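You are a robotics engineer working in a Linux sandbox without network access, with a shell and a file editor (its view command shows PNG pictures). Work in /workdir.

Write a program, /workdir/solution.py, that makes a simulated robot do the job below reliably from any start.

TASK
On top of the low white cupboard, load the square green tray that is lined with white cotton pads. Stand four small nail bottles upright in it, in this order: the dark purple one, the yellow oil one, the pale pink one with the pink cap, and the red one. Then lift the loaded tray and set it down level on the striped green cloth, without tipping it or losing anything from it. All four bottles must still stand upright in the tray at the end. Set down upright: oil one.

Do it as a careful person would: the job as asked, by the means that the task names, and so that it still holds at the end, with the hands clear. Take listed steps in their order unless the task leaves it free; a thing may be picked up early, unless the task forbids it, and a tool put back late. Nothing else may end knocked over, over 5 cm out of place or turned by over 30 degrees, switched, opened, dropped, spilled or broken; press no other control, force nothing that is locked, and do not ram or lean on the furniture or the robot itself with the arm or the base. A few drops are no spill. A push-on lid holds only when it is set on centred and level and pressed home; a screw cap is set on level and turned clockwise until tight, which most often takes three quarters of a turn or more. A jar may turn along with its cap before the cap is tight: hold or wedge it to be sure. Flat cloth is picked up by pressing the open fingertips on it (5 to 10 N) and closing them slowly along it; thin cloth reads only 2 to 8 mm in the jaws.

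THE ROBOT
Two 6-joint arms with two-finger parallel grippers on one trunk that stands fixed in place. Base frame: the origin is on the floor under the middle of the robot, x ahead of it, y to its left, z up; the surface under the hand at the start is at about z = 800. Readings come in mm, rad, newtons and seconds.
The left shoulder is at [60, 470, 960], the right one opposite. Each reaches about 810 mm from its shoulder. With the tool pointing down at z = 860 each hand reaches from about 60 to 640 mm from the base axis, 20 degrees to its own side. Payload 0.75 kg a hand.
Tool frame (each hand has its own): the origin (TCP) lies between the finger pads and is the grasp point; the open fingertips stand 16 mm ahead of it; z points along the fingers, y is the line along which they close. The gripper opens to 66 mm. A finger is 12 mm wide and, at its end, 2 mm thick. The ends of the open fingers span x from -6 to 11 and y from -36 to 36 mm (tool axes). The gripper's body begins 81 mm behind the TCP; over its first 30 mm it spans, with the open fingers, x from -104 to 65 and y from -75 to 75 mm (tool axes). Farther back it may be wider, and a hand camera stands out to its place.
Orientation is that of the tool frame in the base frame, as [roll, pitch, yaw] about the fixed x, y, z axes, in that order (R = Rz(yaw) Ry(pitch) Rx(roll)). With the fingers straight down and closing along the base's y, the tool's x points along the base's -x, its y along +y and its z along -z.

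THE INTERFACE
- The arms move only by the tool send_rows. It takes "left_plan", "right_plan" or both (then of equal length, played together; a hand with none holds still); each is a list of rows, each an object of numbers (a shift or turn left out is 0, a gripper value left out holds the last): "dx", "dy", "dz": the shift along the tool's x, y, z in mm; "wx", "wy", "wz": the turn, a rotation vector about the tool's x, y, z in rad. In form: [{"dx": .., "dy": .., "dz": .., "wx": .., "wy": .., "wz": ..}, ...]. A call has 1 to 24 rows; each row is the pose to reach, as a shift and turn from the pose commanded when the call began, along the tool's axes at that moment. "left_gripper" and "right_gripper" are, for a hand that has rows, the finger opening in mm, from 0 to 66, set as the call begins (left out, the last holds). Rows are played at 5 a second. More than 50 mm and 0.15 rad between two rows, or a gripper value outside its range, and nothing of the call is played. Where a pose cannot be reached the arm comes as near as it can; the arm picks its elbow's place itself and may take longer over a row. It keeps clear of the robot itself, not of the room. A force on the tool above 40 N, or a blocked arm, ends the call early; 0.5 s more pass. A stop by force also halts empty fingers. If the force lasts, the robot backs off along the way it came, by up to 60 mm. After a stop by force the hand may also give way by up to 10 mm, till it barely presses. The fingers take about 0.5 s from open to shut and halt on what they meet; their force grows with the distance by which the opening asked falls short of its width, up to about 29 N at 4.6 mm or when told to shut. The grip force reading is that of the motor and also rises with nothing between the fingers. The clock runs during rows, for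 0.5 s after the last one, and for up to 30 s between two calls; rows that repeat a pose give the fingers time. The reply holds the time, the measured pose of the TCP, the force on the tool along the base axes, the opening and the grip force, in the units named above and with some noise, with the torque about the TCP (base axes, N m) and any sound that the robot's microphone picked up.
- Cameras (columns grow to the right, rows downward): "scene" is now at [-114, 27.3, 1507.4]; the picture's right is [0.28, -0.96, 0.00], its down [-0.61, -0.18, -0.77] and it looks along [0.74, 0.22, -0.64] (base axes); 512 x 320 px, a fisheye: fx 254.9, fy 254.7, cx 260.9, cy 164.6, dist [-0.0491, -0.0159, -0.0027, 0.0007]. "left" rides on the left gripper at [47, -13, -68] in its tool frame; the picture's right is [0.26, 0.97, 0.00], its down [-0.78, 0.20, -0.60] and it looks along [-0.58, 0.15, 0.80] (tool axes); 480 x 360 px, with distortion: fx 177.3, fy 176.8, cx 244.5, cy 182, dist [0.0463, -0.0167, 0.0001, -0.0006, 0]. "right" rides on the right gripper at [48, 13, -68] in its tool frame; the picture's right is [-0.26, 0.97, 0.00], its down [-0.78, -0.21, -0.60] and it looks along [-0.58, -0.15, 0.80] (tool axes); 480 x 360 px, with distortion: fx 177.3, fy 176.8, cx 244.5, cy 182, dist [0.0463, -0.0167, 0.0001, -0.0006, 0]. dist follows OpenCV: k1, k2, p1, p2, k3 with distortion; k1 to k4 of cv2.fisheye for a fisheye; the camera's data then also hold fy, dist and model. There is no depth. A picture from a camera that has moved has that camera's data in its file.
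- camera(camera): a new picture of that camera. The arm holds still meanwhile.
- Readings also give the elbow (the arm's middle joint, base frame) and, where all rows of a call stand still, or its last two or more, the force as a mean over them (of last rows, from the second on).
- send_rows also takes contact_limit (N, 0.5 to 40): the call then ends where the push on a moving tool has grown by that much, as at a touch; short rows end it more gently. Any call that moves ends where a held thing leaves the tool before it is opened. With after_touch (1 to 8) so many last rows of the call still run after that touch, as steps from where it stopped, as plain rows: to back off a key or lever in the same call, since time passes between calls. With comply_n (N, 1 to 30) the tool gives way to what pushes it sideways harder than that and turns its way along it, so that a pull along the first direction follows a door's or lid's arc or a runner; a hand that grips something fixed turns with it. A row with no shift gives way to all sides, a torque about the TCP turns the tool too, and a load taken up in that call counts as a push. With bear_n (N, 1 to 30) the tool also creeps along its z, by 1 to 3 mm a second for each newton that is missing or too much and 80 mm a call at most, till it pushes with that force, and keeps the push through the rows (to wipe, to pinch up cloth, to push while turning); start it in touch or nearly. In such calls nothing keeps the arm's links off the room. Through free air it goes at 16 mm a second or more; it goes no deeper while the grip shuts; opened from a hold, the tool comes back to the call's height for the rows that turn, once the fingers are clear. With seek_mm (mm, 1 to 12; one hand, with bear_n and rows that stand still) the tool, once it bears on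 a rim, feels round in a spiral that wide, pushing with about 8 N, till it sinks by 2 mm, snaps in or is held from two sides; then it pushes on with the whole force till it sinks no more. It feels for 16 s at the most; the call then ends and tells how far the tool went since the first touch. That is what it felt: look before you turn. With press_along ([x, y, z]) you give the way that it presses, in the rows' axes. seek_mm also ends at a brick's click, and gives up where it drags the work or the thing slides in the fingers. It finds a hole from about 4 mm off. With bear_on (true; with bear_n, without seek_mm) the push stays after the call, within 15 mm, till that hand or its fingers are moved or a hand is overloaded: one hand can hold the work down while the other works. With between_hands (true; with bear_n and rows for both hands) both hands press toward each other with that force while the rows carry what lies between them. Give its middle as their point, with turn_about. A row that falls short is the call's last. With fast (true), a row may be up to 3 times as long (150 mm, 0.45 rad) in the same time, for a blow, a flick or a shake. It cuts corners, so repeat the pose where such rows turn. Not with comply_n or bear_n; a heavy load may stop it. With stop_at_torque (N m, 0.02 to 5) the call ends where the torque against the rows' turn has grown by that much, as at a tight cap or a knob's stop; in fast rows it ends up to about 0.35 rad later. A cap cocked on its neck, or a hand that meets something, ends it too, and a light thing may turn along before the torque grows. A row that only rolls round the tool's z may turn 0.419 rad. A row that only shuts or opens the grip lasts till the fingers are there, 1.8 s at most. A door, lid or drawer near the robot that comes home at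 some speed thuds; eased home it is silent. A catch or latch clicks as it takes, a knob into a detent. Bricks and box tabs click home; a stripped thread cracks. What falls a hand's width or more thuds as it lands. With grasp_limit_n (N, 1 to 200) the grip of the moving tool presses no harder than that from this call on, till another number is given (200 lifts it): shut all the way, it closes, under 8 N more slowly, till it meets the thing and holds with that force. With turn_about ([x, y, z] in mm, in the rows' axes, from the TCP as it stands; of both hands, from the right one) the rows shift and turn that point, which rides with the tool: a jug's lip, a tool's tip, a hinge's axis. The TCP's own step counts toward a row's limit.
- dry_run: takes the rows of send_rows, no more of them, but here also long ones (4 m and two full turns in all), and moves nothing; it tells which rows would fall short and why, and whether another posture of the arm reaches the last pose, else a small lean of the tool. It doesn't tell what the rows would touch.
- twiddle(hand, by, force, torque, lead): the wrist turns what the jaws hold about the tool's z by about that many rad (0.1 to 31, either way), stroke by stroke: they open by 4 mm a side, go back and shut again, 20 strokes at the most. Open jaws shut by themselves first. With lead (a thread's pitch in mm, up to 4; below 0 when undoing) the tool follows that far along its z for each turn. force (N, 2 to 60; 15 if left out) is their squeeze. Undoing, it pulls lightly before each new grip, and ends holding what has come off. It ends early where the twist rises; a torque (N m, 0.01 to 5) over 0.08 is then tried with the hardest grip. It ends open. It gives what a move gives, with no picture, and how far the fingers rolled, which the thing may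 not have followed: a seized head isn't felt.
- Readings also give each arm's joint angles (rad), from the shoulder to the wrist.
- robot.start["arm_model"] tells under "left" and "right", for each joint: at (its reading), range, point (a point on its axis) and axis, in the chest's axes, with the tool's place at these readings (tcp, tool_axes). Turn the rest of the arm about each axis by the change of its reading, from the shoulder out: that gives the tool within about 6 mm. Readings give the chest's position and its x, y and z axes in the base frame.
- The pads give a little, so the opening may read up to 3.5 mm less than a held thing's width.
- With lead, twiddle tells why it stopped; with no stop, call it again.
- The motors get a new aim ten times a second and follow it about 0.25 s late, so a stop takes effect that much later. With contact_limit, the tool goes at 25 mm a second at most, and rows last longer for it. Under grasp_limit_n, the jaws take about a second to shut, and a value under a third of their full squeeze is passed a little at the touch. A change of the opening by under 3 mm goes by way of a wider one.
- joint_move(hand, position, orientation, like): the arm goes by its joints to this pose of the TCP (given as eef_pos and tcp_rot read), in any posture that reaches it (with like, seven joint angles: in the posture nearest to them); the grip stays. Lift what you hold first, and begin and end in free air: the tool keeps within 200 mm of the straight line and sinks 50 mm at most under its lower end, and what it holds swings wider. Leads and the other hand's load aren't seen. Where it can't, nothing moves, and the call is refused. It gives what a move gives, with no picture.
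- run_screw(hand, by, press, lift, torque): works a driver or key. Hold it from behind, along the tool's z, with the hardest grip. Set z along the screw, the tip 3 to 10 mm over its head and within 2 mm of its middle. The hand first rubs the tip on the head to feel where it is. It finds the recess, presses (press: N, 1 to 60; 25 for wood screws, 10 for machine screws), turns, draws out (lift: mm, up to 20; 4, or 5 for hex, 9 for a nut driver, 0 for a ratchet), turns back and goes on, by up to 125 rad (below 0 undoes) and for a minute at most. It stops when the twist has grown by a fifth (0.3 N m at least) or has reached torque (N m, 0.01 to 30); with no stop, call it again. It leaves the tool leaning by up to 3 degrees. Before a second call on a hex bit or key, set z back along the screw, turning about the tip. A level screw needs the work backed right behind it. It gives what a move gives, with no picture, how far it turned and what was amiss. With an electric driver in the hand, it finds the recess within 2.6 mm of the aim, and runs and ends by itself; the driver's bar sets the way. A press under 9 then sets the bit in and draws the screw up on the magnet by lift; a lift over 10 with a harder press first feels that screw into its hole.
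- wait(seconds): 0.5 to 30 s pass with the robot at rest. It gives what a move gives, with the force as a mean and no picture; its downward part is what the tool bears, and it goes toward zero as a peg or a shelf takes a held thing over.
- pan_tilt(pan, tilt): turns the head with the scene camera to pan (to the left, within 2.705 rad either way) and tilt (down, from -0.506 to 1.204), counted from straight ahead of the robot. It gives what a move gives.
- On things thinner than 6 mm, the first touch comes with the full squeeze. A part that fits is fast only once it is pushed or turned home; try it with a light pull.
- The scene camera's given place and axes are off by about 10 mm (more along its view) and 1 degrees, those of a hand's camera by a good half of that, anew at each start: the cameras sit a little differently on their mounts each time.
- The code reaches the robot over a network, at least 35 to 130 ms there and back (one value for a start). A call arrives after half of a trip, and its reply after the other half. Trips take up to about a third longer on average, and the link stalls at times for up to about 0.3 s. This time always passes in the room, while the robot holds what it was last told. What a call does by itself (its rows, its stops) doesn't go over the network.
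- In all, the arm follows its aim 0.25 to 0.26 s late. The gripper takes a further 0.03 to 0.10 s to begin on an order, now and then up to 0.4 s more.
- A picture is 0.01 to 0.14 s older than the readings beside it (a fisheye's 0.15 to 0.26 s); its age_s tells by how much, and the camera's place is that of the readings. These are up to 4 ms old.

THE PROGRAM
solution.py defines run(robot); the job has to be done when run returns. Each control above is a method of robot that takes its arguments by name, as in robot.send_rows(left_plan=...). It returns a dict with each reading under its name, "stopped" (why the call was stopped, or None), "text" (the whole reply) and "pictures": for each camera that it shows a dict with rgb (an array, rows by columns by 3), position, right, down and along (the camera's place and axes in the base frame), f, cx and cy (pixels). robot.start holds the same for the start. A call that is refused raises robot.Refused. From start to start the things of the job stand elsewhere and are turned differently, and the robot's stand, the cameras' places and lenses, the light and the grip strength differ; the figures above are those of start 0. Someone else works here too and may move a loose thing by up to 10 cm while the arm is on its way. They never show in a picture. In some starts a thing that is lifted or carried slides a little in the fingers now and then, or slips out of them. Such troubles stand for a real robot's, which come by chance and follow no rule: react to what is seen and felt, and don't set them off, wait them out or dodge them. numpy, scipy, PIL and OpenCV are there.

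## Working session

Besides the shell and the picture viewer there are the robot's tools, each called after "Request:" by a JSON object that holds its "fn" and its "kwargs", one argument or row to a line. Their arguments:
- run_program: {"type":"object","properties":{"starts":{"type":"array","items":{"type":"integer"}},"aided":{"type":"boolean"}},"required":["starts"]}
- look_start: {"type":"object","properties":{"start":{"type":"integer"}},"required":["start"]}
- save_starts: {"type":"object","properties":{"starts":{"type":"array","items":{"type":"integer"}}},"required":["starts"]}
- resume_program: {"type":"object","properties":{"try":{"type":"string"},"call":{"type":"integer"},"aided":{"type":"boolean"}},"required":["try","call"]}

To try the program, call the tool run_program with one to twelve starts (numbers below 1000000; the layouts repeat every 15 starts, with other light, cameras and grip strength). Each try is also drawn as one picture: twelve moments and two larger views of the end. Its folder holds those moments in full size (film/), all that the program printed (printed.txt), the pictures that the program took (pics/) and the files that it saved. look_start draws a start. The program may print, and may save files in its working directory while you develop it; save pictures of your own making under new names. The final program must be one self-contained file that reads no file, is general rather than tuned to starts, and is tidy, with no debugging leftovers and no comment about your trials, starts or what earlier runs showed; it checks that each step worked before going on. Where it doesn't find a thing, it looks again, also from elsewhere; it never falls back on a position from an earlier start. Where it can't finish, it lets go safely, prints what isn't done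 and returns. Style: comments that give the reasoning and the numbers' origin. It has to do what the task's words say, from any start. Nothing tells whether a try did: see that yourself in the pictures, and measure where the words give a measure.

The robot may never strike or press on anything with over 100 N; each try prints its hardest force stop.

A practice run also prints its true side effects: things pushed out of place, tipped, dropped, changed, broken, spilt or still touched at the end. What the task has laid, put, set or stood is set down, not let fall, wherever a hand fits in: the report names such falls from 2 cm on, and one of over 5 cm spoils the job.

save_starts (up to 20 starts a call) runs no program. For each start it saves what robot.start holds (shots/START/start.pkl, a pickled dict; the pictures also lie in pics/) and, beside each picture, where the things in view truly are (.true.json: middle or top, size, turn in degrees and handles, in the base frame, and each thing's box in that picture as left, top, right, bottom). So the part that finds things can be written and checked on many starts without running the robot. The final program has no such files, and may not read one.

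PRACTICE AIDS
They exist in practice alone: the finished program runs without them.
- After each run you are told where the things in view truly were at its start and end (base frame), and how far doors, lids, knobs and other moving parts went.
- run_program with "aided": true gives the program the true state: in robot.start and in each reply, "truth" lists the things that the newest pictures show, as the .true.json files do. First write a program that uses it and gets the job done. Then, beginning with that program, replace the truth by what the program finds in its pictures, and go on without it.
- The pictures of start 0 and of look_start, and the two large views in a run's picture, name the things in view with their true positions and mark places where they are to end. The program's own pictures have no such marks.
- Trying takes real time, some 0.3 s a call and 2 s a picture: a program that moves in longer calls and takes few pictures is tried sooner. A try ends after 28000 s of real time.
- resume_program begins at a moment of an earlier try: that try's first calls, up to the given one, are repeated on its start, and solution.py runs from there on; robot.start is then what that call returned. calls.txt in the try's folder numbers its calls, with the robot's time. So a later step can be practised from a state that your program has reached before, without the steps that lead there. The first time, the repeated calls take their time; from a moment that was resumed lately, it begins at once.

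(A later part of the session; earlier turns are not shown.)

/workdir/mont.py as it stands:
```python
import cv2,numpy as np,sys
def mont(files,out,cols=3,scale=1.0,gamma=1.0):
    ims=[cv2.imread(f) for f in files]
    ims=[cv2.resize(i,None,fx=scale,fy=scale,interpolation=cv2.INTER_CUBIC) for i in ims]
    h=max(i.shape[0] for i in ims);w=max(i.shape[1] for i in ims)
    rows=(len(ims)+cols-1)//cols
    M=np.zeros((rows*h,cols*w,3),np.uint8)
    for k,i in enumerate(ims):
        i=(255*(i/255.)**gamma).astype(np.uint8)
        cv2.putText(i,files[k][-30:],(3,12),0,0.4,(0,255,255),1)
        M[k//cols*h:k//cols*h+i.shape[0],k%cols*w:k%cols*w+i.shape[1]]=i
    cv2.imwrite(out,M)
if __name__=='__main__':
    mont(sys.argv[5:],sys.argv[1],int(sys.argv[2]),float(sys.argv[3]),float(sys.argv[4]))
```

View /workdir/view/a.png

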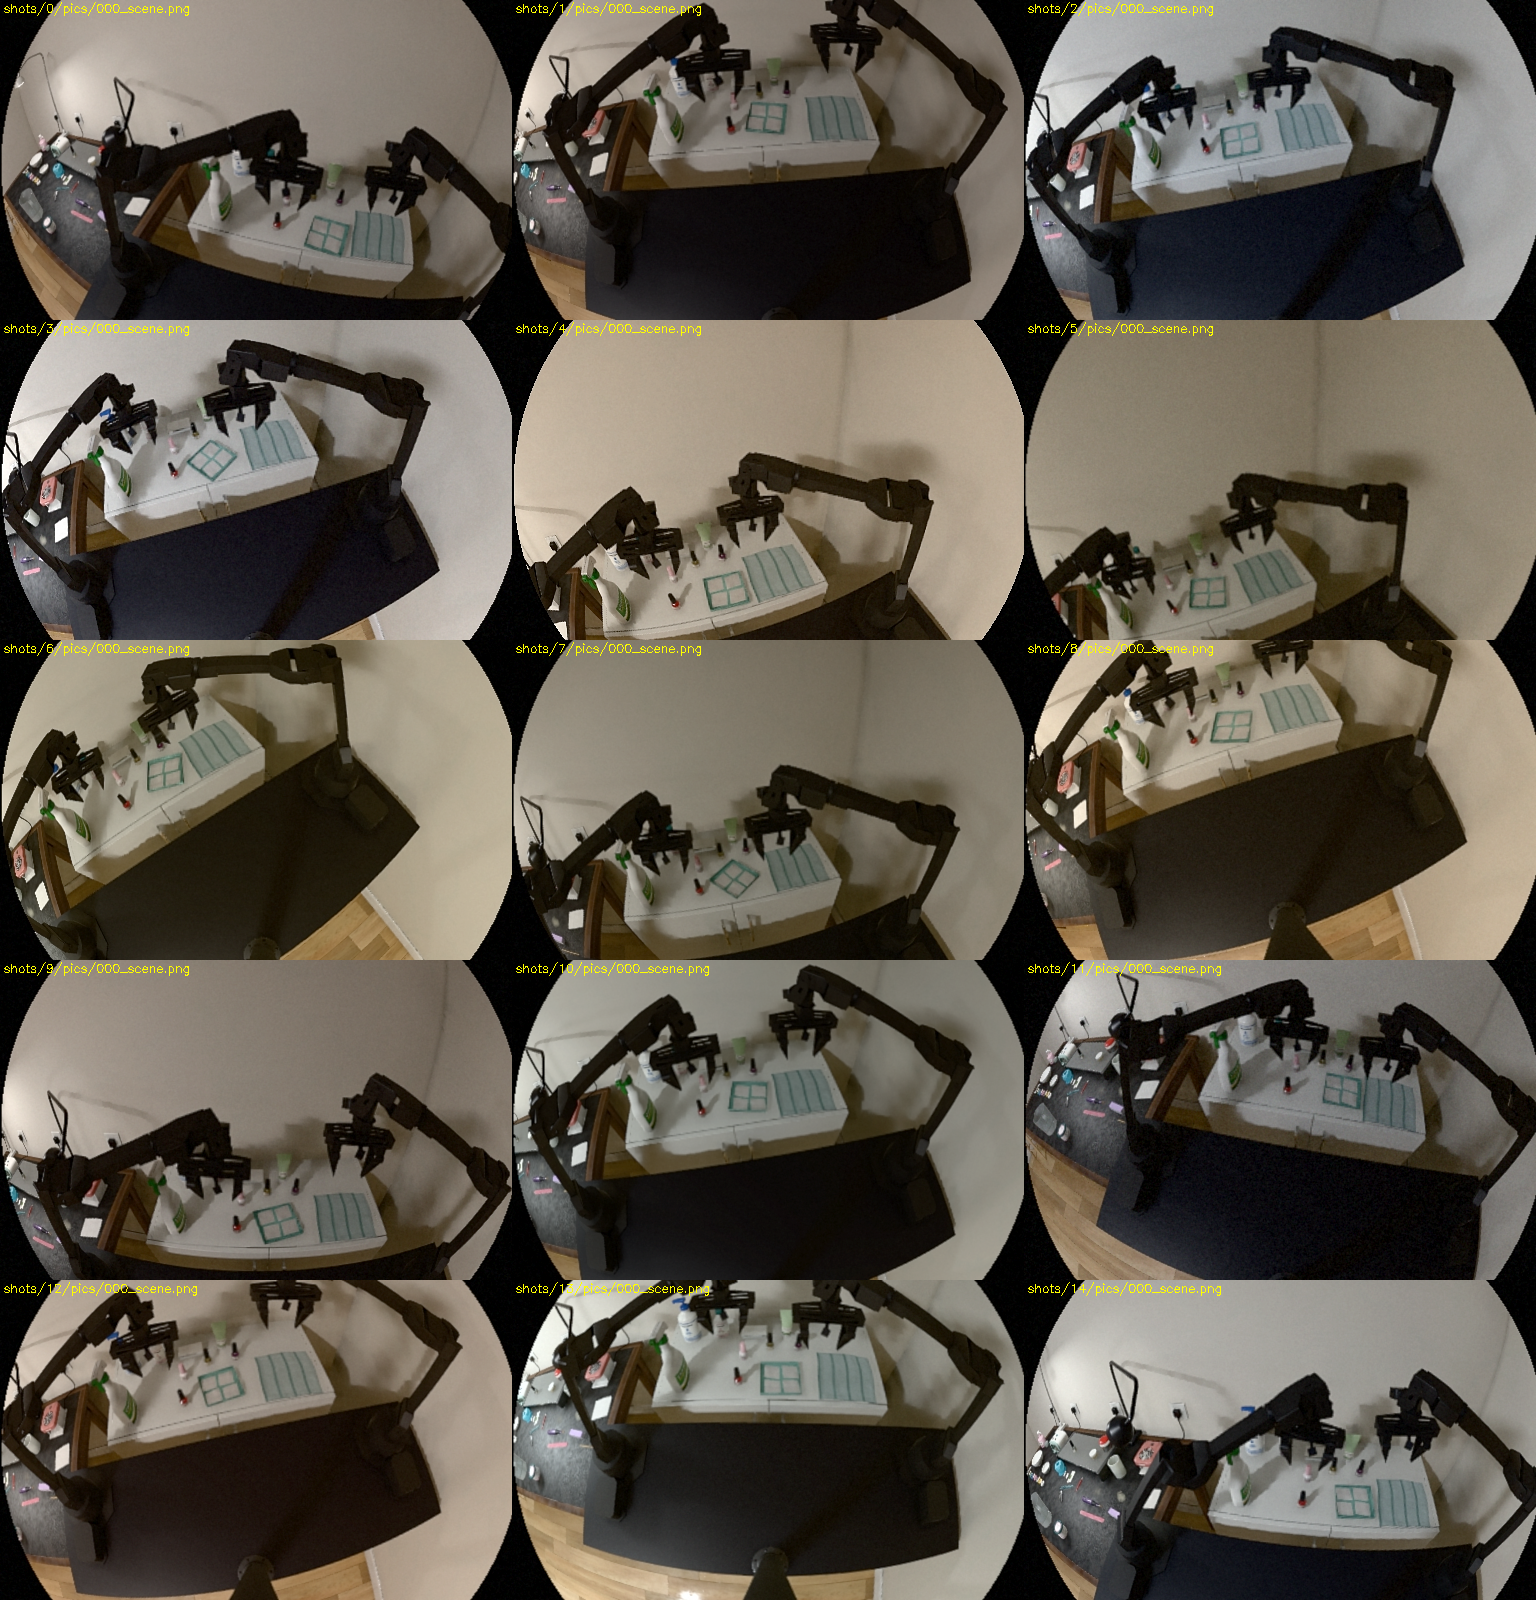

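View /workdir/view/b.png

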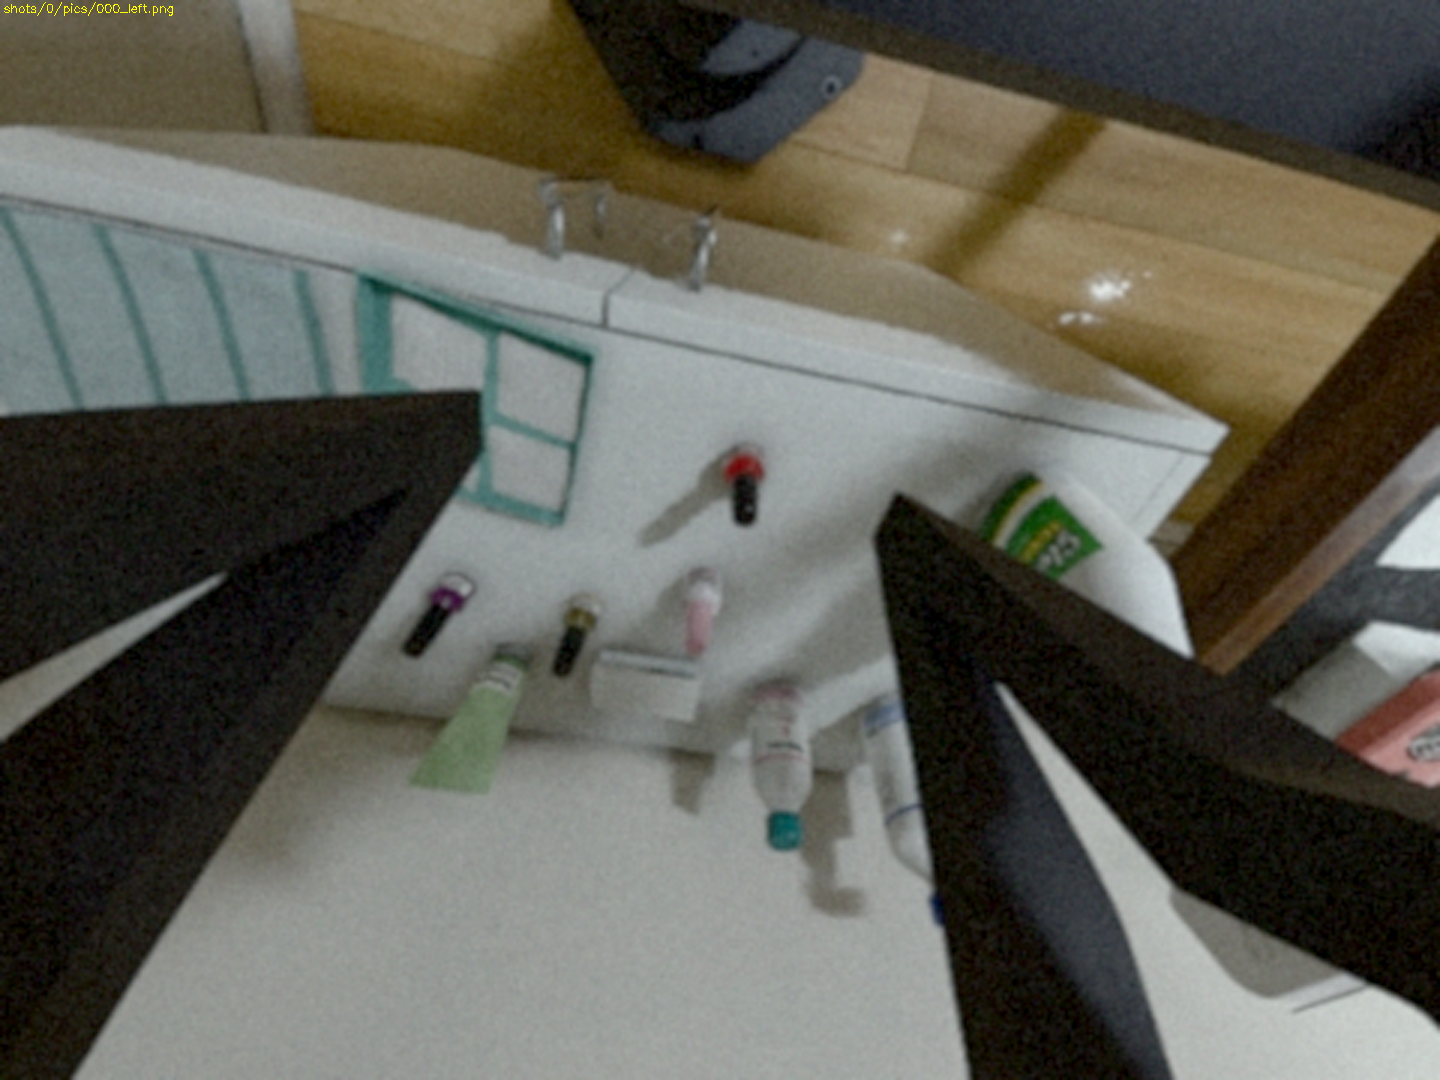

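```bash
cd /workdir; python3 mont.py view/a.png 4 1 0.8 shots/{0..7}/pics/000_{right,left}.png
```

```text
(no output)
```

View /workdir/view/a.png

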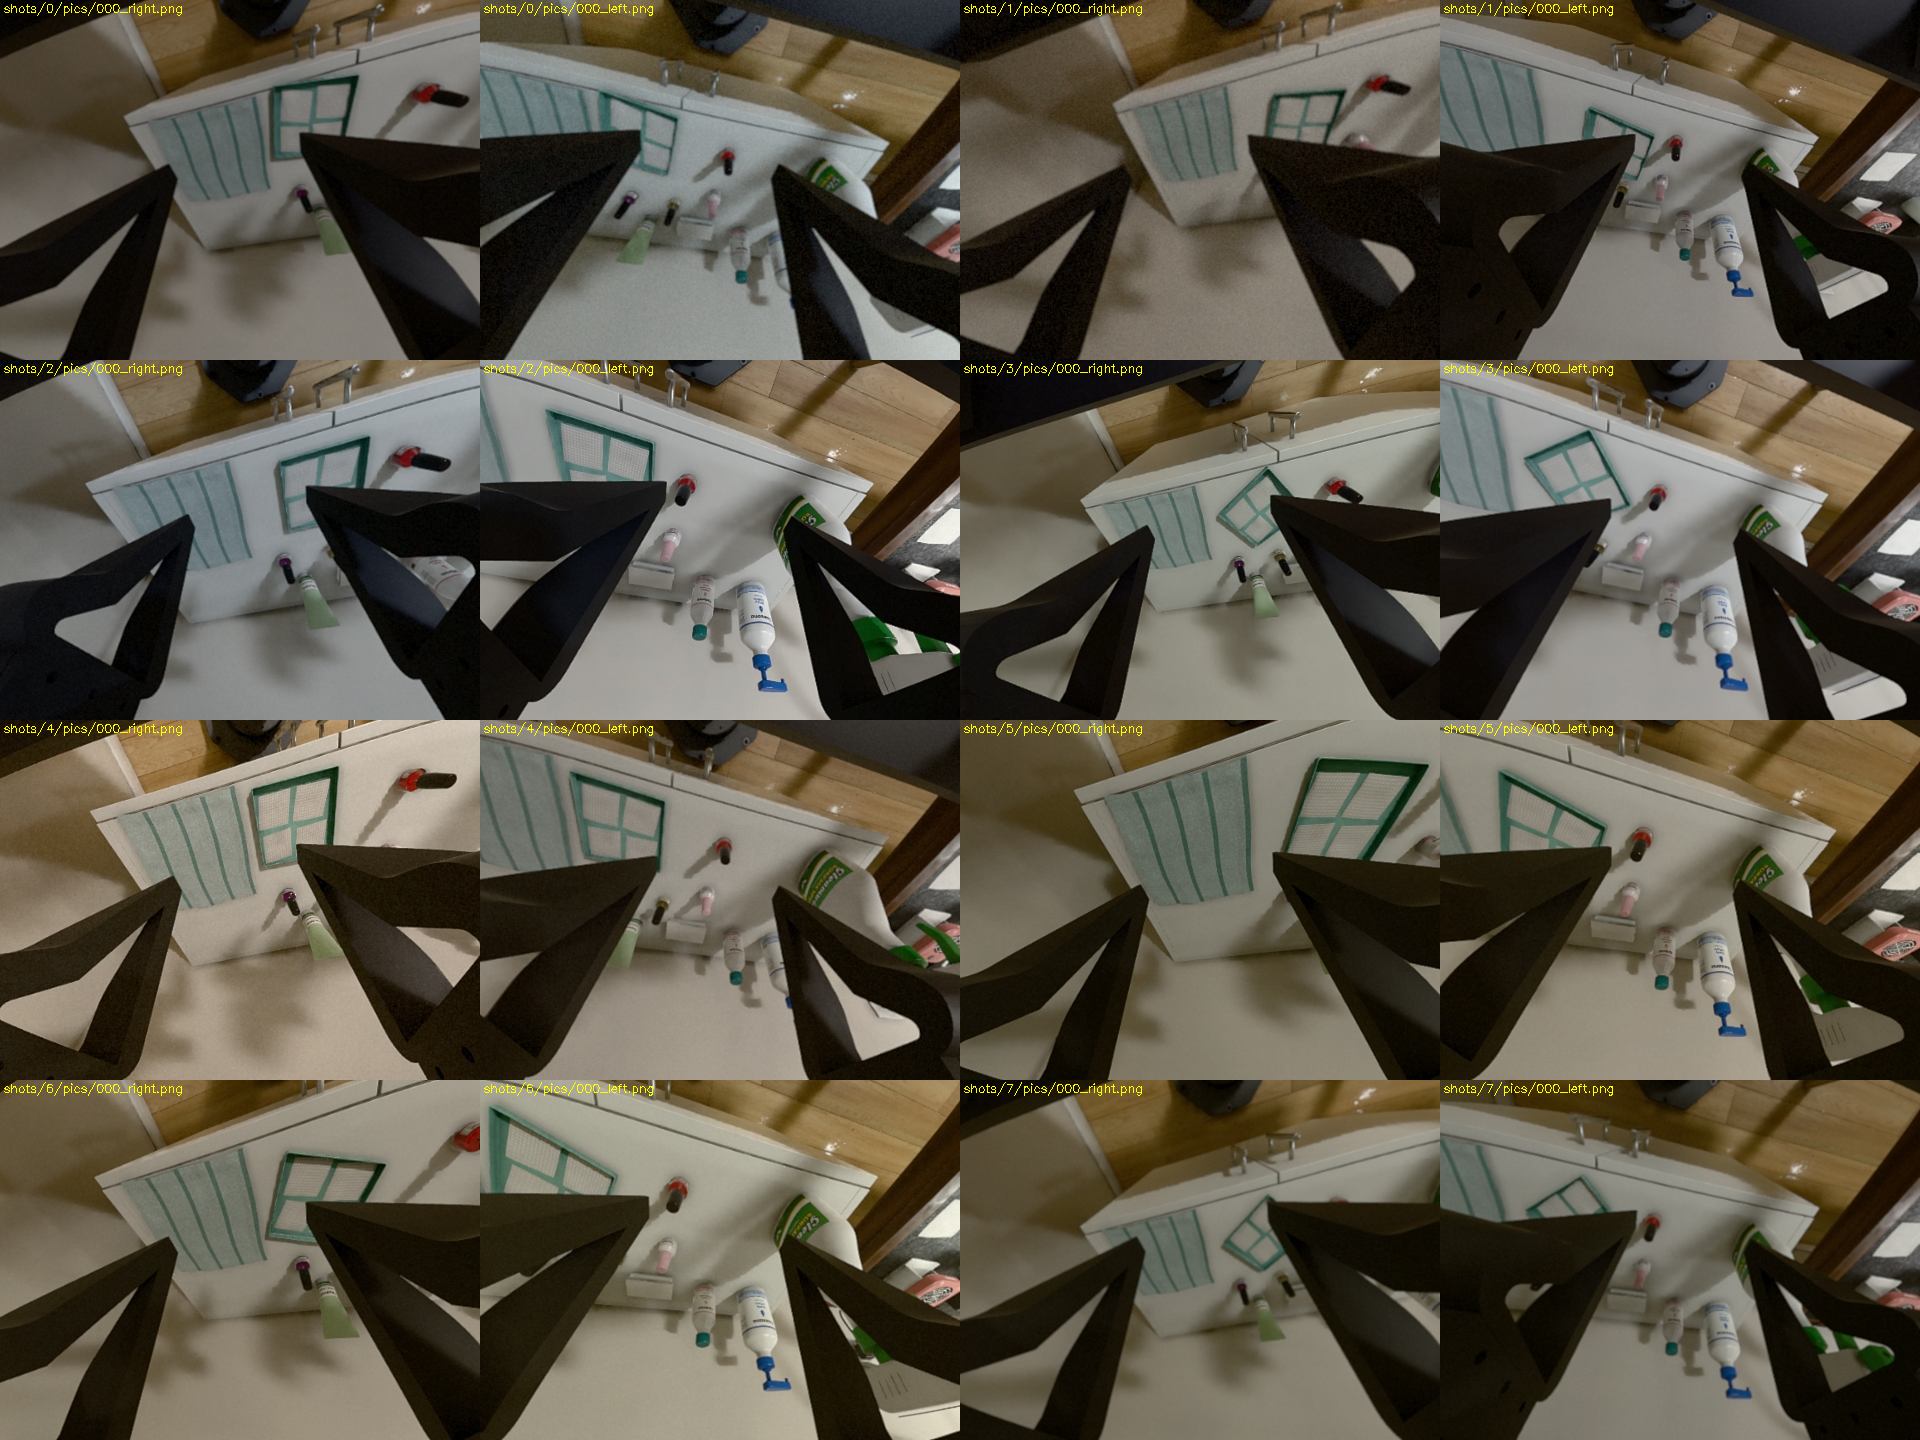

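```bash
cd /workdir; cat > cams.py <<'E'
import pickle,numpy as np
from scipy.spatial.transform import Rotation as Ro
np.set_printoptions(precision=3,suppress=True,linewidth=200)
for s in range(15):
    d=pickle.load(open(f'shots/{s}/start.pkl','rb'))
    for h in ['left','right']:
        p=d['pictures'][h];R=Ro.from_euler('xyz',d[h+'_tcp_rot']).as_matrix();t=np.array(d[h+'_eef_pos'])
        print(s,h,d[h+'_grip_width'],R.T@(p['position']-t),R.T@p['right'],R.T@p['along'],p['f'],p['fy'],p['cx'],p['cy'],p['dist'],p['rgb'].shape,np.array(d[h+'_tcp_rot']),np.array(d[h+'_joint angles']))
E
python3 cams.py
```

```text
0 left 66.0 [ 46.949 -13.351 -68.211] [ 0.255  0.967 -0.001] [-0.577  0.152  0.802] 177.3 176.8 244.5 182.0 [ 0.046 -0.017  0.    -0.001  0.   ] (360, 480, 3) [ 3.131 -0.005 -3.141] [1.061 0.335 0.    1.08  0.    1.74  1.059]
0 right 66.0 [ 47.617  12.9   -66.382] [-0.257  0.966 -0.001] [-0.578 -0.153  0.802] 177.3 176.8 244.5 182.0 [ 0.046 -0.017  0.    -0.001  0.   ] (360, 480, 3) [-3.133 -0.007 -3.138] [0.878 0.133 0.    1.384 0.    1.637 0.874]
1 left 66.1 [ 48.184 -12.821 -68.331] [0.255 0.967 0.001] [-0.578  0.151  0.802] 177.3 176.8 244.5 182.0 [ 0.046 -0.017  0.    -0.001  0.   ] (360, 480, 3) [ 3.129 -0.007  3.142] [1.051 0.278 0.    1.101 0.002 1.777 1.049]
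1 right 66.1 [ 47.443  12.274 -66.065] [-0.256  0.967  0.   ] [-0.577 -0.153  0.802] 177.3 176.8 244.5 182.0 [ 0.046 -0.017  0.    -0.001  0.   ] (360, 480, 3) [-3.134 -0.007 -3.14 ] [0.867 0.093 0.    1.229 0.002 1.831 0.864]
2 left 65.9 [ 48.193 -13.485 -68.159] [ 0.257  0.966 -0.001] [-0.577  0.154  0.802] 177.3 176.8 244.5 182.0 [ 0.046 -0.017  0.    -0.001  0.   ] (360, 480, 3) [ 3.135 -0.009 -3.136] [0.888 0.197 0.    1.426 0.003 1.529 0.892]
2 right 65.9 [ 46.871  12.472 -66.209] [-0.254  0.967 -0.001] [-0.577 -0.151  0.803] 177.3 176.8 244.5 182.0 [ 0.046 -0.017  0.    -0.001  0.   ] (360, 480, 3) [-3.131 -0.007  3.141] [0.902 0.278 0.    1.316 0.    1.562 0.902]
3 left 66.0 [ 47.554 -13.327 -67.958] [ 0.255  0.967 -0.003] [-0.576  0.154  0.803] 177.3 176.8 244.5 182.0 [ 0.046 -0.017  0.    -0.001  0.   ] (360, 480, 3) [ 3.135 -0.007  3.14 ] [0.892 0.225 0.    1.276 0.002 1.653 0.89 ]
3 right 66.0 [ 47.006  12.607 -66.87 ] [-0.256  0.967 -0.001] [-0.577 -0.152  0.803] 177.3 176.8 244.5 182.0 [ 0.046 -0.017  0.    -0.001  0.   ] (360, 480, 3) [-3.133 -0.003 -3.142] [ 1.045  0.187  0.     1.269 -0.002  1.696  1.044]
4 left 65.9 [ 46.935 -13.23  -68.124] [ 0.257  0.966 -0.001] [-0.578  0.154  0.802] 177.3 176.8 244.5 182.0 [ 0.046 -0.017  0.    -0.001  0.   ] (360, 480, 3) [ 3.13  -0.005 -3.142] [ 1.061  0.333  0.     1.114 -0.002  1.71   1.059]
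4 right 65.9 [ 47.11   13.005 -66.379] [-0.255  0.967  0.   ] [-0.578 -0.152  0.802] 177.3 176.8 244.5 182.0 [ 0.046 -0.017  0.    -0.001  0.   ] (360, 480, 3) [-3.133 -0.005 -3.14 ] [0.885 0.178 0.    1.344 0.    1.63  0.883]
5 left 66.1 [ 47.838 -11.568 -68.439] [ 0.258  0.966 -0.001] [-0.576  0.154  0.803] 177.3 176.8 244.5 182.0 [ 0.046 -0.017  0.    -0.001  0.   ] (360, 480, 3) [ 3.135 -0.005 -3.142] [0.883 0.175 0.    1.456 0.    1.52  0.883]
5 right 66.1 [ 48.044  12.306 -66.135] [-0.255  0.967  0.   ] [-0.577 -0.152  0.802] 177.3 176.8 244.5 182.0 [ 0.046 -0.017  0.    -0.001  0.   ] (360, 480, 3) [-3.136 -0.007 -3.14 ] [0.724 0.192 0.    1.433 0.002 1.527 0.723]
6 left 65.9 [ 48.33  -13.249 -68.189] [0.256 0.967 0.001] [-0.577  0.152  0.803] 177.3 176.8 244.5 182.0 [ 0.046 -0.017  0.    -0.001  0.   ] (360, 480, 3) [ 3.133 -0.011 -3.136] [0.89  0.209 0.    1.412 0.003 1.534 0.894]
6 right 65.9 [ 47.006  12.34  -65.87 ] [-0.255  0.967  0.001] [-0.577 -0.153  0.802] 177.3 176.8 244.5 182.0 [ 0.046 -0.017  0.    -0.001  0.   ] (360, 480, 3) [-3.135 -0.011 -3.14 ] [0.901 0.269 0.    1.328 0.003 1.557 0.897]
7 left 66.0 [ 47.357 -13.388 -68.388] [ 0.256  0.967 -0.001] [-0.577  0.153  0.803] 177.3 176.8 244.5 182.0 [ 0.046 -0.017  0.    -0.001  0.   ] (360, 480, 3) [ 3.133 -0.007  3.14 ] [0.923 0.389 0.    1.073 0.    1.691 0.922]
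7 right 66.0 [ 47.072  13.109 -66.587] [-0.257  0.967  0.   ] [-0.577 -0.153  0.803] 177.3 176.8 244.5 182.0 [ 0.046 -0.017  0.    -0.001  0.   ] (360, 480, 3) [-3.133 -0.007 -3.142] [0.873 0.11  0.    1.379 0.    1.665 0.873]
8 left 66.0 [ 48.445 -12.797 -67.971] [0.256 0.967 0.   ] [-0.577  0.153  0.802] 177.3 176.8 244.5 182.0 [ 0.046 -0.017  0.    -0.001  0.   ] (360, 480, 3) [ 3.133 -0.005  3.142] [1.051 0.264 0.    1.19  0.    1.698 1.051]
8 right 66.0 [ 46.968  12.413 -66.143] [-0.254  0.967 -0.   ] [-0.577 -0.152  0.803] 177.3 176.8 244.5 182.0 [ 0.046 -0.017  0.    -0.001  0.   ] (360, 480, 3) [-3.133 -0.01  -3.142] [0.726 0.199 0.    1.424 0.002 1.531 0.724]
9 left 65.9 [ 46.593 -12.053 -68.015] [0.256 0.967 0.   ] [-0.576  0.152  0.803] 177.3 176.8 244.5 182.0 [ 0.046 -0.017  0.    -0.001  0.   ] (360, 480, 3) [ 3.131 -0.009  3.14 ] [1.054 0.278 0.    1.197 0.003 1.681 1.052]
9 right 65.9 [ 48.025  13.257 -66.577] [-0.257  0.966  0.002] [-0.576 -0.154  0.803] 177.3 176.8 244.5 182.0 [ 0.046 -0.017  0.    -0.001  0.   ] (360, 480, 3) [-3.133 -0.005 -3.141] [ 0.857 -0.009  0.     1.356 -0.002  1.805  0.857]
10 left 66.1 [ 46.985 -13.355 -67.965] [0.256 0.967 0.001] [-0.578  0.152  0.802] 177.3 176.8 244.5 182.0 [ 0.046 -0.017  0.    -0.001  0.   ] (360, 480, 3) [ 3.131 -0.006  3.14 ] [1.058 0.321 0.    1.052 0.    1.778 1.056]
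10 right 66.1 [ 47.384  13.231 -66.453] [-0.257  0.966  0.001] [-0.576 -0.154  0.803] 177.3 176.8 244.5 182.0 [ 0.046 -0.017  0.    -0.001  0.   ] (360, 480, 3) [-3.135 -0.005 -3.138] [0.871 0.096 0.    1.323 0.    1.731 0.867]
11 left 66.0 [ 48.531 -11.913 -68.264] [ 0.256  0.967 -0.001] [-0.578  0.154  0.802] 177.3 176.8 244.5 182.0 [ 0.046 -0.017  0.    -0.001  0.   ] (360, 480, 3) [ 3.126 -0.011  3.14 ] [0.932 0.426 0.    1.093 0.    1.642 0.93 ]
11 right 66.0 [ 47.524  12.059 -66.269] [-0.256  0.967 -0.001] [-0.576 -0.152  0.803] 177.3 176.8 244.5 182.0 [ 0.046 -0.017  0.    -0.001  0.   ] (360, 480, 3) [-3.133 -0.005 -3.141] [0.892 0.218 0.    1.4   0.    1.534 0.89 ]
12 left 66.0 [ 47.423 -11.686 -68.567] [0.257 0.966 0.   ] [-0.577  0.153  0.802] 177.3 176.8 244.5 182.0 [ 0.046 -0.017  0.    -0.001  0.   ] (360, 480, 3) [ 3.133 -0.005  3.14 ] [1.042 0.162 0.    1.297 0.002 1.693 1.04 ]
12 right 66.0 [ 47.837  12.244 -66.344] [-0.255  0.967 -0.   ] [-0.577 -0.152  0.802] 177.3 176.8 244.5 182.0 [ 0.046 -0.017  0.    -0.001  0.   ] (360, 480, 3) [-3.135 -0.005 -3.142] [0.866 0.068 0.    1.318 0.    1.765 0.864]
13 left 66.0 [ 47.85  -13.362 -67.412] [0.255 0.967 0.003] [-0.576  0.15   0.804] 177.3 176.8 244.5 182.0 [ 0.046 -0.017  0.    -0.001  0.   ] (360, 480, 3) [ 3.131 -0.007  3.14 ] [0.909 0.321 0.    1.157 0.    1.676 0.908]
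13 right 66.0 [ 47.278  13.203 -66.574] [-0.257  0.966  0.003] [-0.575 -0.156  0.803] 177.3 176.8 244.5 182.0 [ 0.046 -0.017  0.    -0.001  0.   ] (360, 480, 3) [-3.133 -0.003 -3.14 ] [1.047 0.199 0.    1.286 0.    1.669 1.044]
14 left 66.0 [ 46.889 -13.541 -68.257] [ 0.254  0.967 -0.   ] [-0.577  0.152  0.802] 177.3 176.8 244.5 182.0 [ 0.046 -0.017  0.    -0.001  0.   ] (360, 480, 3) [ 3.128 -0.005  3.138] [1.117 0.747 0.    0.429 0.    1.979 1.112]
14 right 66.0 [ 47.111  13.137 -66.453] [-0.258  0.966  0.   ] [-0.576 -0.154  0.803] 177.3 176.8 244.5 182.0 [ 0.046 -0.017  0.    -0.001  0.   ] (360, 480, 3) [-3.135 -0.005 -3.14 ] [ 0.86  -0.003  0.     1.422  0.     1.731  0.859]
```

Request:
{"fn": "look_start", "kwargs": {
  "start": 7
}}

```text
clock: 0.0
left_eef_pos: [340.4, 99.3, 1047.9]
left_tcp_rot: [3.133, -0.007, 3.14]
left_force: [-0.4, -1.3, 0.4]
left_moment: [0.02, 0.04, 0.01]
left_grip_width: 66.0
left_finger_force: 0.1
left_joint angles: [0.923, 0.389, 0.0, 1.073, 0.0, 1.691, 0.922]
left_elbow: [162.1, 335.1, 1214.9]
right_eef_pos: [309.7, -172.4, 1076.6]
right_tcp_rot: [-3.133, -0.007, -3.142]
right_force: [0.1, -0.8, -1.1]
right_moment: [0.02, 0.01, 0.04]
right_grip_width: 66.0
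right_finger_force: 0.0
right_joint angles: [0.873, 0.11, 0.0, 1.379, 0.0, 1.665, 0.873]
right_elbow: [118.9, -399.9, 1251.9]
chest position: [-0.2, -0.1, 959.9]
chest axes: [[1.0, -0.0002, 0.0], [0.0002, 1.0, 0.0], [0.0, 0.0, 1.0]]
head pan, tilt: [-0.276, 0.613]
pictures: runs/002_start7/pics/000_scene.png, runs/002_start7/pics/000_right.png, runs/002_start7/pics/000_left.png
```

```bash
cd /workdir
cat > solution.py <<'E'
import numpy as np, pickle, os, sys
from scipy.spatial.transform import Rotation as Ro
np.set_printoptions(precision=3,suppress=True,linewidth=200)
LOG=[]
def pose(r,h): return np.array(r[h+'_eef_pos'],float),Ro.from_euler('xyz',r[h+'_tcp_rot']).as_matrix()
def down(az,lean,roll=0):
    R0=np.diag([-1.,1,-1])
    return Ro.from_euler('z',az,degrees=True).as_matrix()@Ro.from_euler('y',-lean,degrees=True).as_matrix()@R0@Ro.from_euler('z',roll,degrees=True).as_matrix()
class Arm:
    def __init__(s,robot,h):
        s.r=robot;s.h=h;s.p,s.R=pose(robot.start,h)
    def go(s,p,R=None,grip=None,step=30,hold=1,**kw):
        R=s.R if R is None else R
        d=s.R.T@(np.array(p)-s.p);w=Ro.from_matrix(s.R.T@R).as_rotvec()
        n=int(max(1,np.ceil(np.linalg.norm(d)/step),np.ceil(np.linalg.norm(w)/0.12)))
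        rows=[dict(zip(['dx','dy','dz','wx','wy','wz'],map(float,np.r_[d,w]*min(1,(i+1)/n)))) for i in range(n+hold)]
        a={s.h+'_plan':rows}
        if grip is not None:a[s.h+'_gripper']=grip
        r=s.r.send_rows(**a,**kw)
        s.p=np.array(p,float);s.R=R
        pm,Rm=pose(r,s.h)
        print(s.h,'cmd',s.p,'err',pm-s.p,np.degrees(Ro.from_matrix(Rm@s.R.T).as_rotvec()),r['stopped'],r['clock'],r[s.h+'_force'],r[s.h+'_grip_width'],list(r.get('pictures',{})))
        return r
def run(robot):
    print(os.getcwd(),os.listdir('.'),os.path.exists('/workdir/mont.py'),sys.version)
    print([k for k in robot.start]);print(dir(robot))
    def pic(c):
        r=robot.camera(camera=c);LOG.append(r);return r
    L=Arm(robot,'left');R=Arm(robot,'right')
    r=robot.pan_tilt(pan=0,tilt=0.9);print(r['text'])
    r=R.go([420,-200,1000],down(30,10));print(r['text']);r=pic('right');print(r['text']);pic('scene')
    for g in [66,45,25,10,0]:
        R.go(R.p,grip=g,hold=3);pic('right')
    R.go([380,-120,900],down(45,10),grip=66);pic('right')
    R.go([500,-125,900],down(38,20));pic('right')
    R.go([520,-110,900],down(38,20));pic('right');pic('scene')
    L.go([400,130,1000],down(-40,10));pic('left')
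    L.go([450,140,920],down(-40,15));pic('left');pic('scene')
    print(robot.dry_run(right_plan=[dict(dz=100,dx=-300)])['text'])
    pickle.dump(LOG,open('log.pkl','wb'))
E
```

```text
(no output)
```

Request:
{"fn": "run_program", "kwargs": {
  "starts": [0],
  "aided": true
}}

```text
start 0: the program ran to its end; ended at 19 s after 27 calls; force stops 0; side effects: none; picture: runs/003_start0/film.png
truly, at the start (base frame, mm): plum polish bottle middle [545.0, -90.0, 823.0], turned -90.0 degrees; pad tray top [392.0, -63.0, 804.0], turned -7.0 degrees; cuticle oil bottle middle [545.0, 10.0, 823.0], turned -90.0 degrees; pink gel bottle middle [500.0, 100.0, 823.0], turned -90.0 degrees; red polish bottle middle [390.0, 110.0, 823.0], turned -90.0 degrees; cotton pad tray middle [392.0, -63.0, 806.0], turned -7.0 degrees; small terry cloth middle [427.0, -252.0, 803.0], its own corners [[328.0, -148.0, 803.0], [322.0, -346.0, 803.0], [521.0, -352.0, 803.0], [527.0, -155.0, 803.0]], 100% lying open; red polish brush middle [390.0, 110.0, 841.0], turned -90.0 degrees; spray bottle trigger middle [363.0, 310.0, 1025.0], turned to -0.0 degrees (shut 0.0, open 20.0); cotton pad middle [362.0, -85.0, 802.0], its own corners [[330.0, -105.0, 802.0], [379.0, -114.0, 802.0], [395.0, -65.0, 802.0], [345.0, -57.0, 802.0]], 100% lying open; cotton pad middle [422.0, -93.0, 802.0], its own corners [[390.0, -115.0, 802.0], [440.0, -120.0, 802.0], [453.0, -71.0, 802.0], [403.0, -66.0, 802.0]], 100% lying open; cotton pad middle [370.0, -25.0, 802.0], its own corners [[339.0, -49.0, 802.0], [390.0, -52.0, 802.0], [400.0, -2.0, 802.0], [350.0, 1.0, 802.0]], 100% lying open; pink gel brush middle [500.0, 100.0, 841.0], turned -90.0 degrees; spray bottle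 middle [400.0, 310.0, 935.0], turned 0.0 degrees; cotton pad middle [429.0, -33.0, 802.0], its own corners [[400.0, -58.0, 802.0], [450.0, -59.0, 802.0], [458.0, -8.0, 802.0], [408.0, -8.0, 802.0]], 100% lying open; plum polish brush middle [545.0, -90.0, 841.0], turned -90.0 degrees
truly, at the end (base frame, mm): plum polish bottle middle [545.0, -90.0, 823.0], turned -90.0 degrees; pad tray top [392.0, -63.0, 804.0], turned -7.0 degrees; cuticle oil bottle middle [545.0, 10.0, 823.0], turned -90.0 degrees; pink gel bottle middle [500.0, 100.0, 823.0], turned -90.0 degrees; red polish bottle middle [390.0, 110.0, 823.0], turned -90.0 degrees; cotton pad tray middle [392.0, -63.0, 806.0], turned -7.0 degrees; small terry cloth middle [427.0, -252.0, 803.0], its own corners [[328.0, -148.0, 803.0], [322.0, -346.0, 803.0], [521.0, -352.0, 803.0], [527.0, -155.0, 803.0]], 100% lying open; plum polish brush middle [545.0, -90.0, 841.0], turned -90.0 degrees; red polish brush middle [390.0, 110.0, 841.0], turned -90.0 degrees; pink gel brush middle [500.0, 100.0, 841.0], turned -90.0 degrees; hand cream tube middle [620.0, -50.0, 865.0], turned 90.0 degrees; cuticle oil brush middle [545.0, 10.0, 841.0], turned -90.0 degrees; cotton pad middle [422.0, -93.0, 802.0], its own corners [[390.0, -115.0, 802.0], [440.0, -120.0, 802.0], [453.0, -71.0, 802.0], [403.0, -66.0, 802.0]], 100% lying open; hand cream cap middle [620.0, -50.0, 806.0], turned 90.0 degrees; cotton pad middle [429.0, -33.0, 802.0], its own corners [[400.0, -58.0, 802.0], [450.0, -59.0, 802.0], [458.0, -8.0, 802.0], [408.0, -8.0, 802.0]], 100% lying open; lid middle [620.0, 190.0, 927.0], turned -90.0 degrees
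truly, parts that move: spray bottle trigger turns from 0 (shut) to 20 (open) degrees: -0 at the start, -0 to -0 on the way, -0 at the end
tcp_rot: [-3.133, -0.005, -3.138]
right_force: [-1.0, -1.6, -0.8]
right_moment: [0.06, 0.08, 0.03]
right_grip_width: 66.0
right_finger_force: 0.1
right_joint angles: [0.878, 0.133, 0.0, 1.384, 0.0, 1.637, 0.874]
right_elbow: [123.0, -393.9, 1250.3]
chest position: [0.0, 0.1, 960.0]
chest axes: [[1.0, 0.0, 0.0], [0.0, 1.0, 0.0], [0.0, 0.0, 1.0]]
head pan, tilt: [0.0, 0.901]
right cmd [ 420. -200. 1000.] err [-0.2 -0.3  9. ] [ 0.532 -0.518 -0.078] None 3.0 [0.4, 2.1, 7.9] 66.0 []
clock: 3.0
left_eef_pos: [279.2, 78.7, 1071.2]
left_tcp_rot: [3.129, -0.003, -3.141]
left_force: [-3.7, 8.0, -4.7]
left_moment: [-0.27, -0.17, -0.04]
left_grip_width: 66.0
left_finger_force: 0.1
left_joint angles: [1.061, 0.335, 0.0, 1.079, -0.002, 1.742, 1.059]
left_elbow: [136.1, 335.2, 1224.2]
right_eef_pos: [419.8, -200.3, 1009.0]
right_tcp_rot: [3.138, 0.187, -2.62]
right_force: [0.4, 2.1, 7.9]
right_moment: [-0.3, 0.21, -0.02]
right_grip_width: 66.0
right_finger_force: 0.0
right_joint angles: [0.653, 0.19, 0.0, 1.508, -0.023, 1.258, 0.134]
right_elbow: [152.3, -400.1, 1242.8]
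right joints allow a turn about the tool's z of: [2.793, -3.142]
chest position: [0.0, 0.1, 960.0]
chest axes: [[1.0, 0.0, 0.0], [0.0, 1.0, 0.0], [0.0, 0.0, 1.0]]
head pan, tilt: [0.0, 0.901]
taken
right cmd [ 420. -200. 1000.] err [-0.4 -0.4  8.4] [ 0.475 -0.419 -0.078] None 4.5 [-0.2, 1.0, 4.9] 66.0 []
right cmd [ 420. -200. 1000.] err [-0.1 -0.3  7.2] [ 0.532 -0.518 -0.078] None 6.1 [3.0, 3.2, 6.6] 44.9 []
right cmd [ 420. -200. 1000.] err [ 0.1 -0.3  6.7] [ 0.658 -0.511 -0.057] None 7.7 [1.4, 3.1, 5.4] 25.2 []
right cmd [ 420. -200. 1000.] err [ 0.7 -1.1  6.5] [ 0.532 -0.518 -0.078] None 9.3 [-3.6, -4.4, -0.6] 9.9 []
right cmd [ 420. -200. 1000.] err [ 0.6 -1.1  6.2] [ 0.475 -0.419 -0.078] None 10.7 [1.1, 0.6, 3.7] 0.0 []
right cmd [ 380. -120.  900.] err [ 1.9 -1.2  8.3] [ 0.687 -0.405 -0.467] None 12.5 [2.4, 2.5, 6.9] 66.0 []
right cmd [ 500. -125.  900.] err [-2.6 -0.1  3.7] [-0.14  0.04 -0.01] None 14.3 [-15.9, -12.2, -1.1] 66.0 []
right cmd [ 520. -110.  900.] err [-2.4 -1.   3.5] [ 0.136 -0.035  0.052] None 15.3 [-18.5, -13.1, -1.7] 66.0 []
left cmd [ 400.  130. 1000.] err [-0.8 -1.7 -5.3] [ 0.257  0.797 -0.08 ] None 17.6 [10.5, -10.3, 3.7] 66.0 []
left cmd [450. 140. 920.] err [-1.9 -0.9  8.3] [-0.801 -0.391  0.102] None 19.2 [2.2, -1.9, 6.5] 66.0 []
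right hand would fall short: row 1 (row 1: the arm is stretched; short by 241.0 mm and 0.0 rad; no clear posture reaches the last pose from here)
```

```bash
cd /workdir; ls -R runs/003_start0 | head -70; head -c 1200 runs/003_start0/printed.txt; cat runs/003_start0/calls.txt | cut -c1-150; python3 mont.py view/a.png 4 1 0.8 runs/003_start0/pics/0*.png
```

```text
runs/003_start0:
calls.txt
film
film.png
log.pkl
pics
printed.txt
solution.py

runs/003_start0/film:
00_0s.png
01_3s.png
02_3s.png
03_9s.png
04_9s.png
05_14s.png
06_14s.png
07_15s.png
08_15s.png
09_19s.png
10_19s.png
11_19s.png

runs/003_start0/pics:
000_left.json
000_left.png
000_right.json
000_right.png
000_scene.json
000_scene.png
003_right.json
003_right.png
004_scene.json
004_scene.png
006_right.json
006_right.png
008_right.json
008_right.png
010_right.json
010_right.png
013_right.json
013_right.png
015_right.json
015_right.png
017_right.json
017_right.png
020_right.json
020_right.png
022_right.json
022_right.png
023_scene.json
023_scene.png
025_left.json
025_left.png
027_left.json
027_left.png
028_scene.json
028_scene.png
/workdir/runs/003_start0 ['.link', 'solution.py', 'printed.txt', 'pics'] True 3.13.15 (main, Aug  5 2026, 12:25:43) [GCC 15.3.0]
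['stopped', 'text', 'clock', 'left_eef_pos', 'left_tcp_rot', 'left_force', 'left_moment', 'left_grip_width', 'left_finger_force', 'left_joint angles', 'left_elbow', 'right_eef_pos', 'right_tcp_rot', 'right_force', 'right_moment', 'right_grip_width', 'right_finger_force', 'right_joint angles', 'right_elbow', 'chest position', 'chest axes', 'head pan, tilt', 'truth', 'pictures', 'arm_model']
['Refused', '__class__', '__delattr__', '__dict__', '__dir__', '__doc__', '__eq__', '__firstlineno__', '__format__', '__ge__', '__getattr__', '__getattribute__', '__getstate__', '__gt__', '__hash__', '__init__', '__init_subclass__', '__le__', '__lt__', '__module__', '__ne__', '__new__', '__reduce__', '__reduce_ex__', '__repr__', '__setattr__', '__sizeof__', '__static_attributes__', '__str__', '__subclasshook__', '__weakref__', '_answer', '_n', 'start']
clock: 1.2
left_eef_pos: [279.2, 78.8, 1071.0]
left_tcp_rot: [3.129, -0.005, -3.141]
left_force: [-4.5, 8.7, -6.3]
left_moment: [-0.31, -0.19, 0.0]
left_grip_width: 66.0
left_finger_force: 0.1
left_joint angles: [1.061, 01 1.2 s pan_tilt
2 3.0 s send_rows
3 3.0 s camera
4 3.1 s camera
5 4.5 s send_rows
6 4.5 s camera
7 6.1 s send_rows
8 6.1 s camera
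9 7.7 s send_rows
10 7.7 s camera
11 9.3 s send_rows
12 9.3 s camera
13 10.7 s send_rows
14 10.7 s camera
15 12.5 s send_rows
16 12.6 s camera
17 14.3 s send_rows
18 14.4 s camera
19 15.3 s send_rows
20 15.4 s camera
21 15.4 s camera
22 17.6 s send_rows
23 17.6 s camera
24 19.2 s send_rows
25 19.2 s camera
26 19.3 s camera
27 19.3 s dry_run
```

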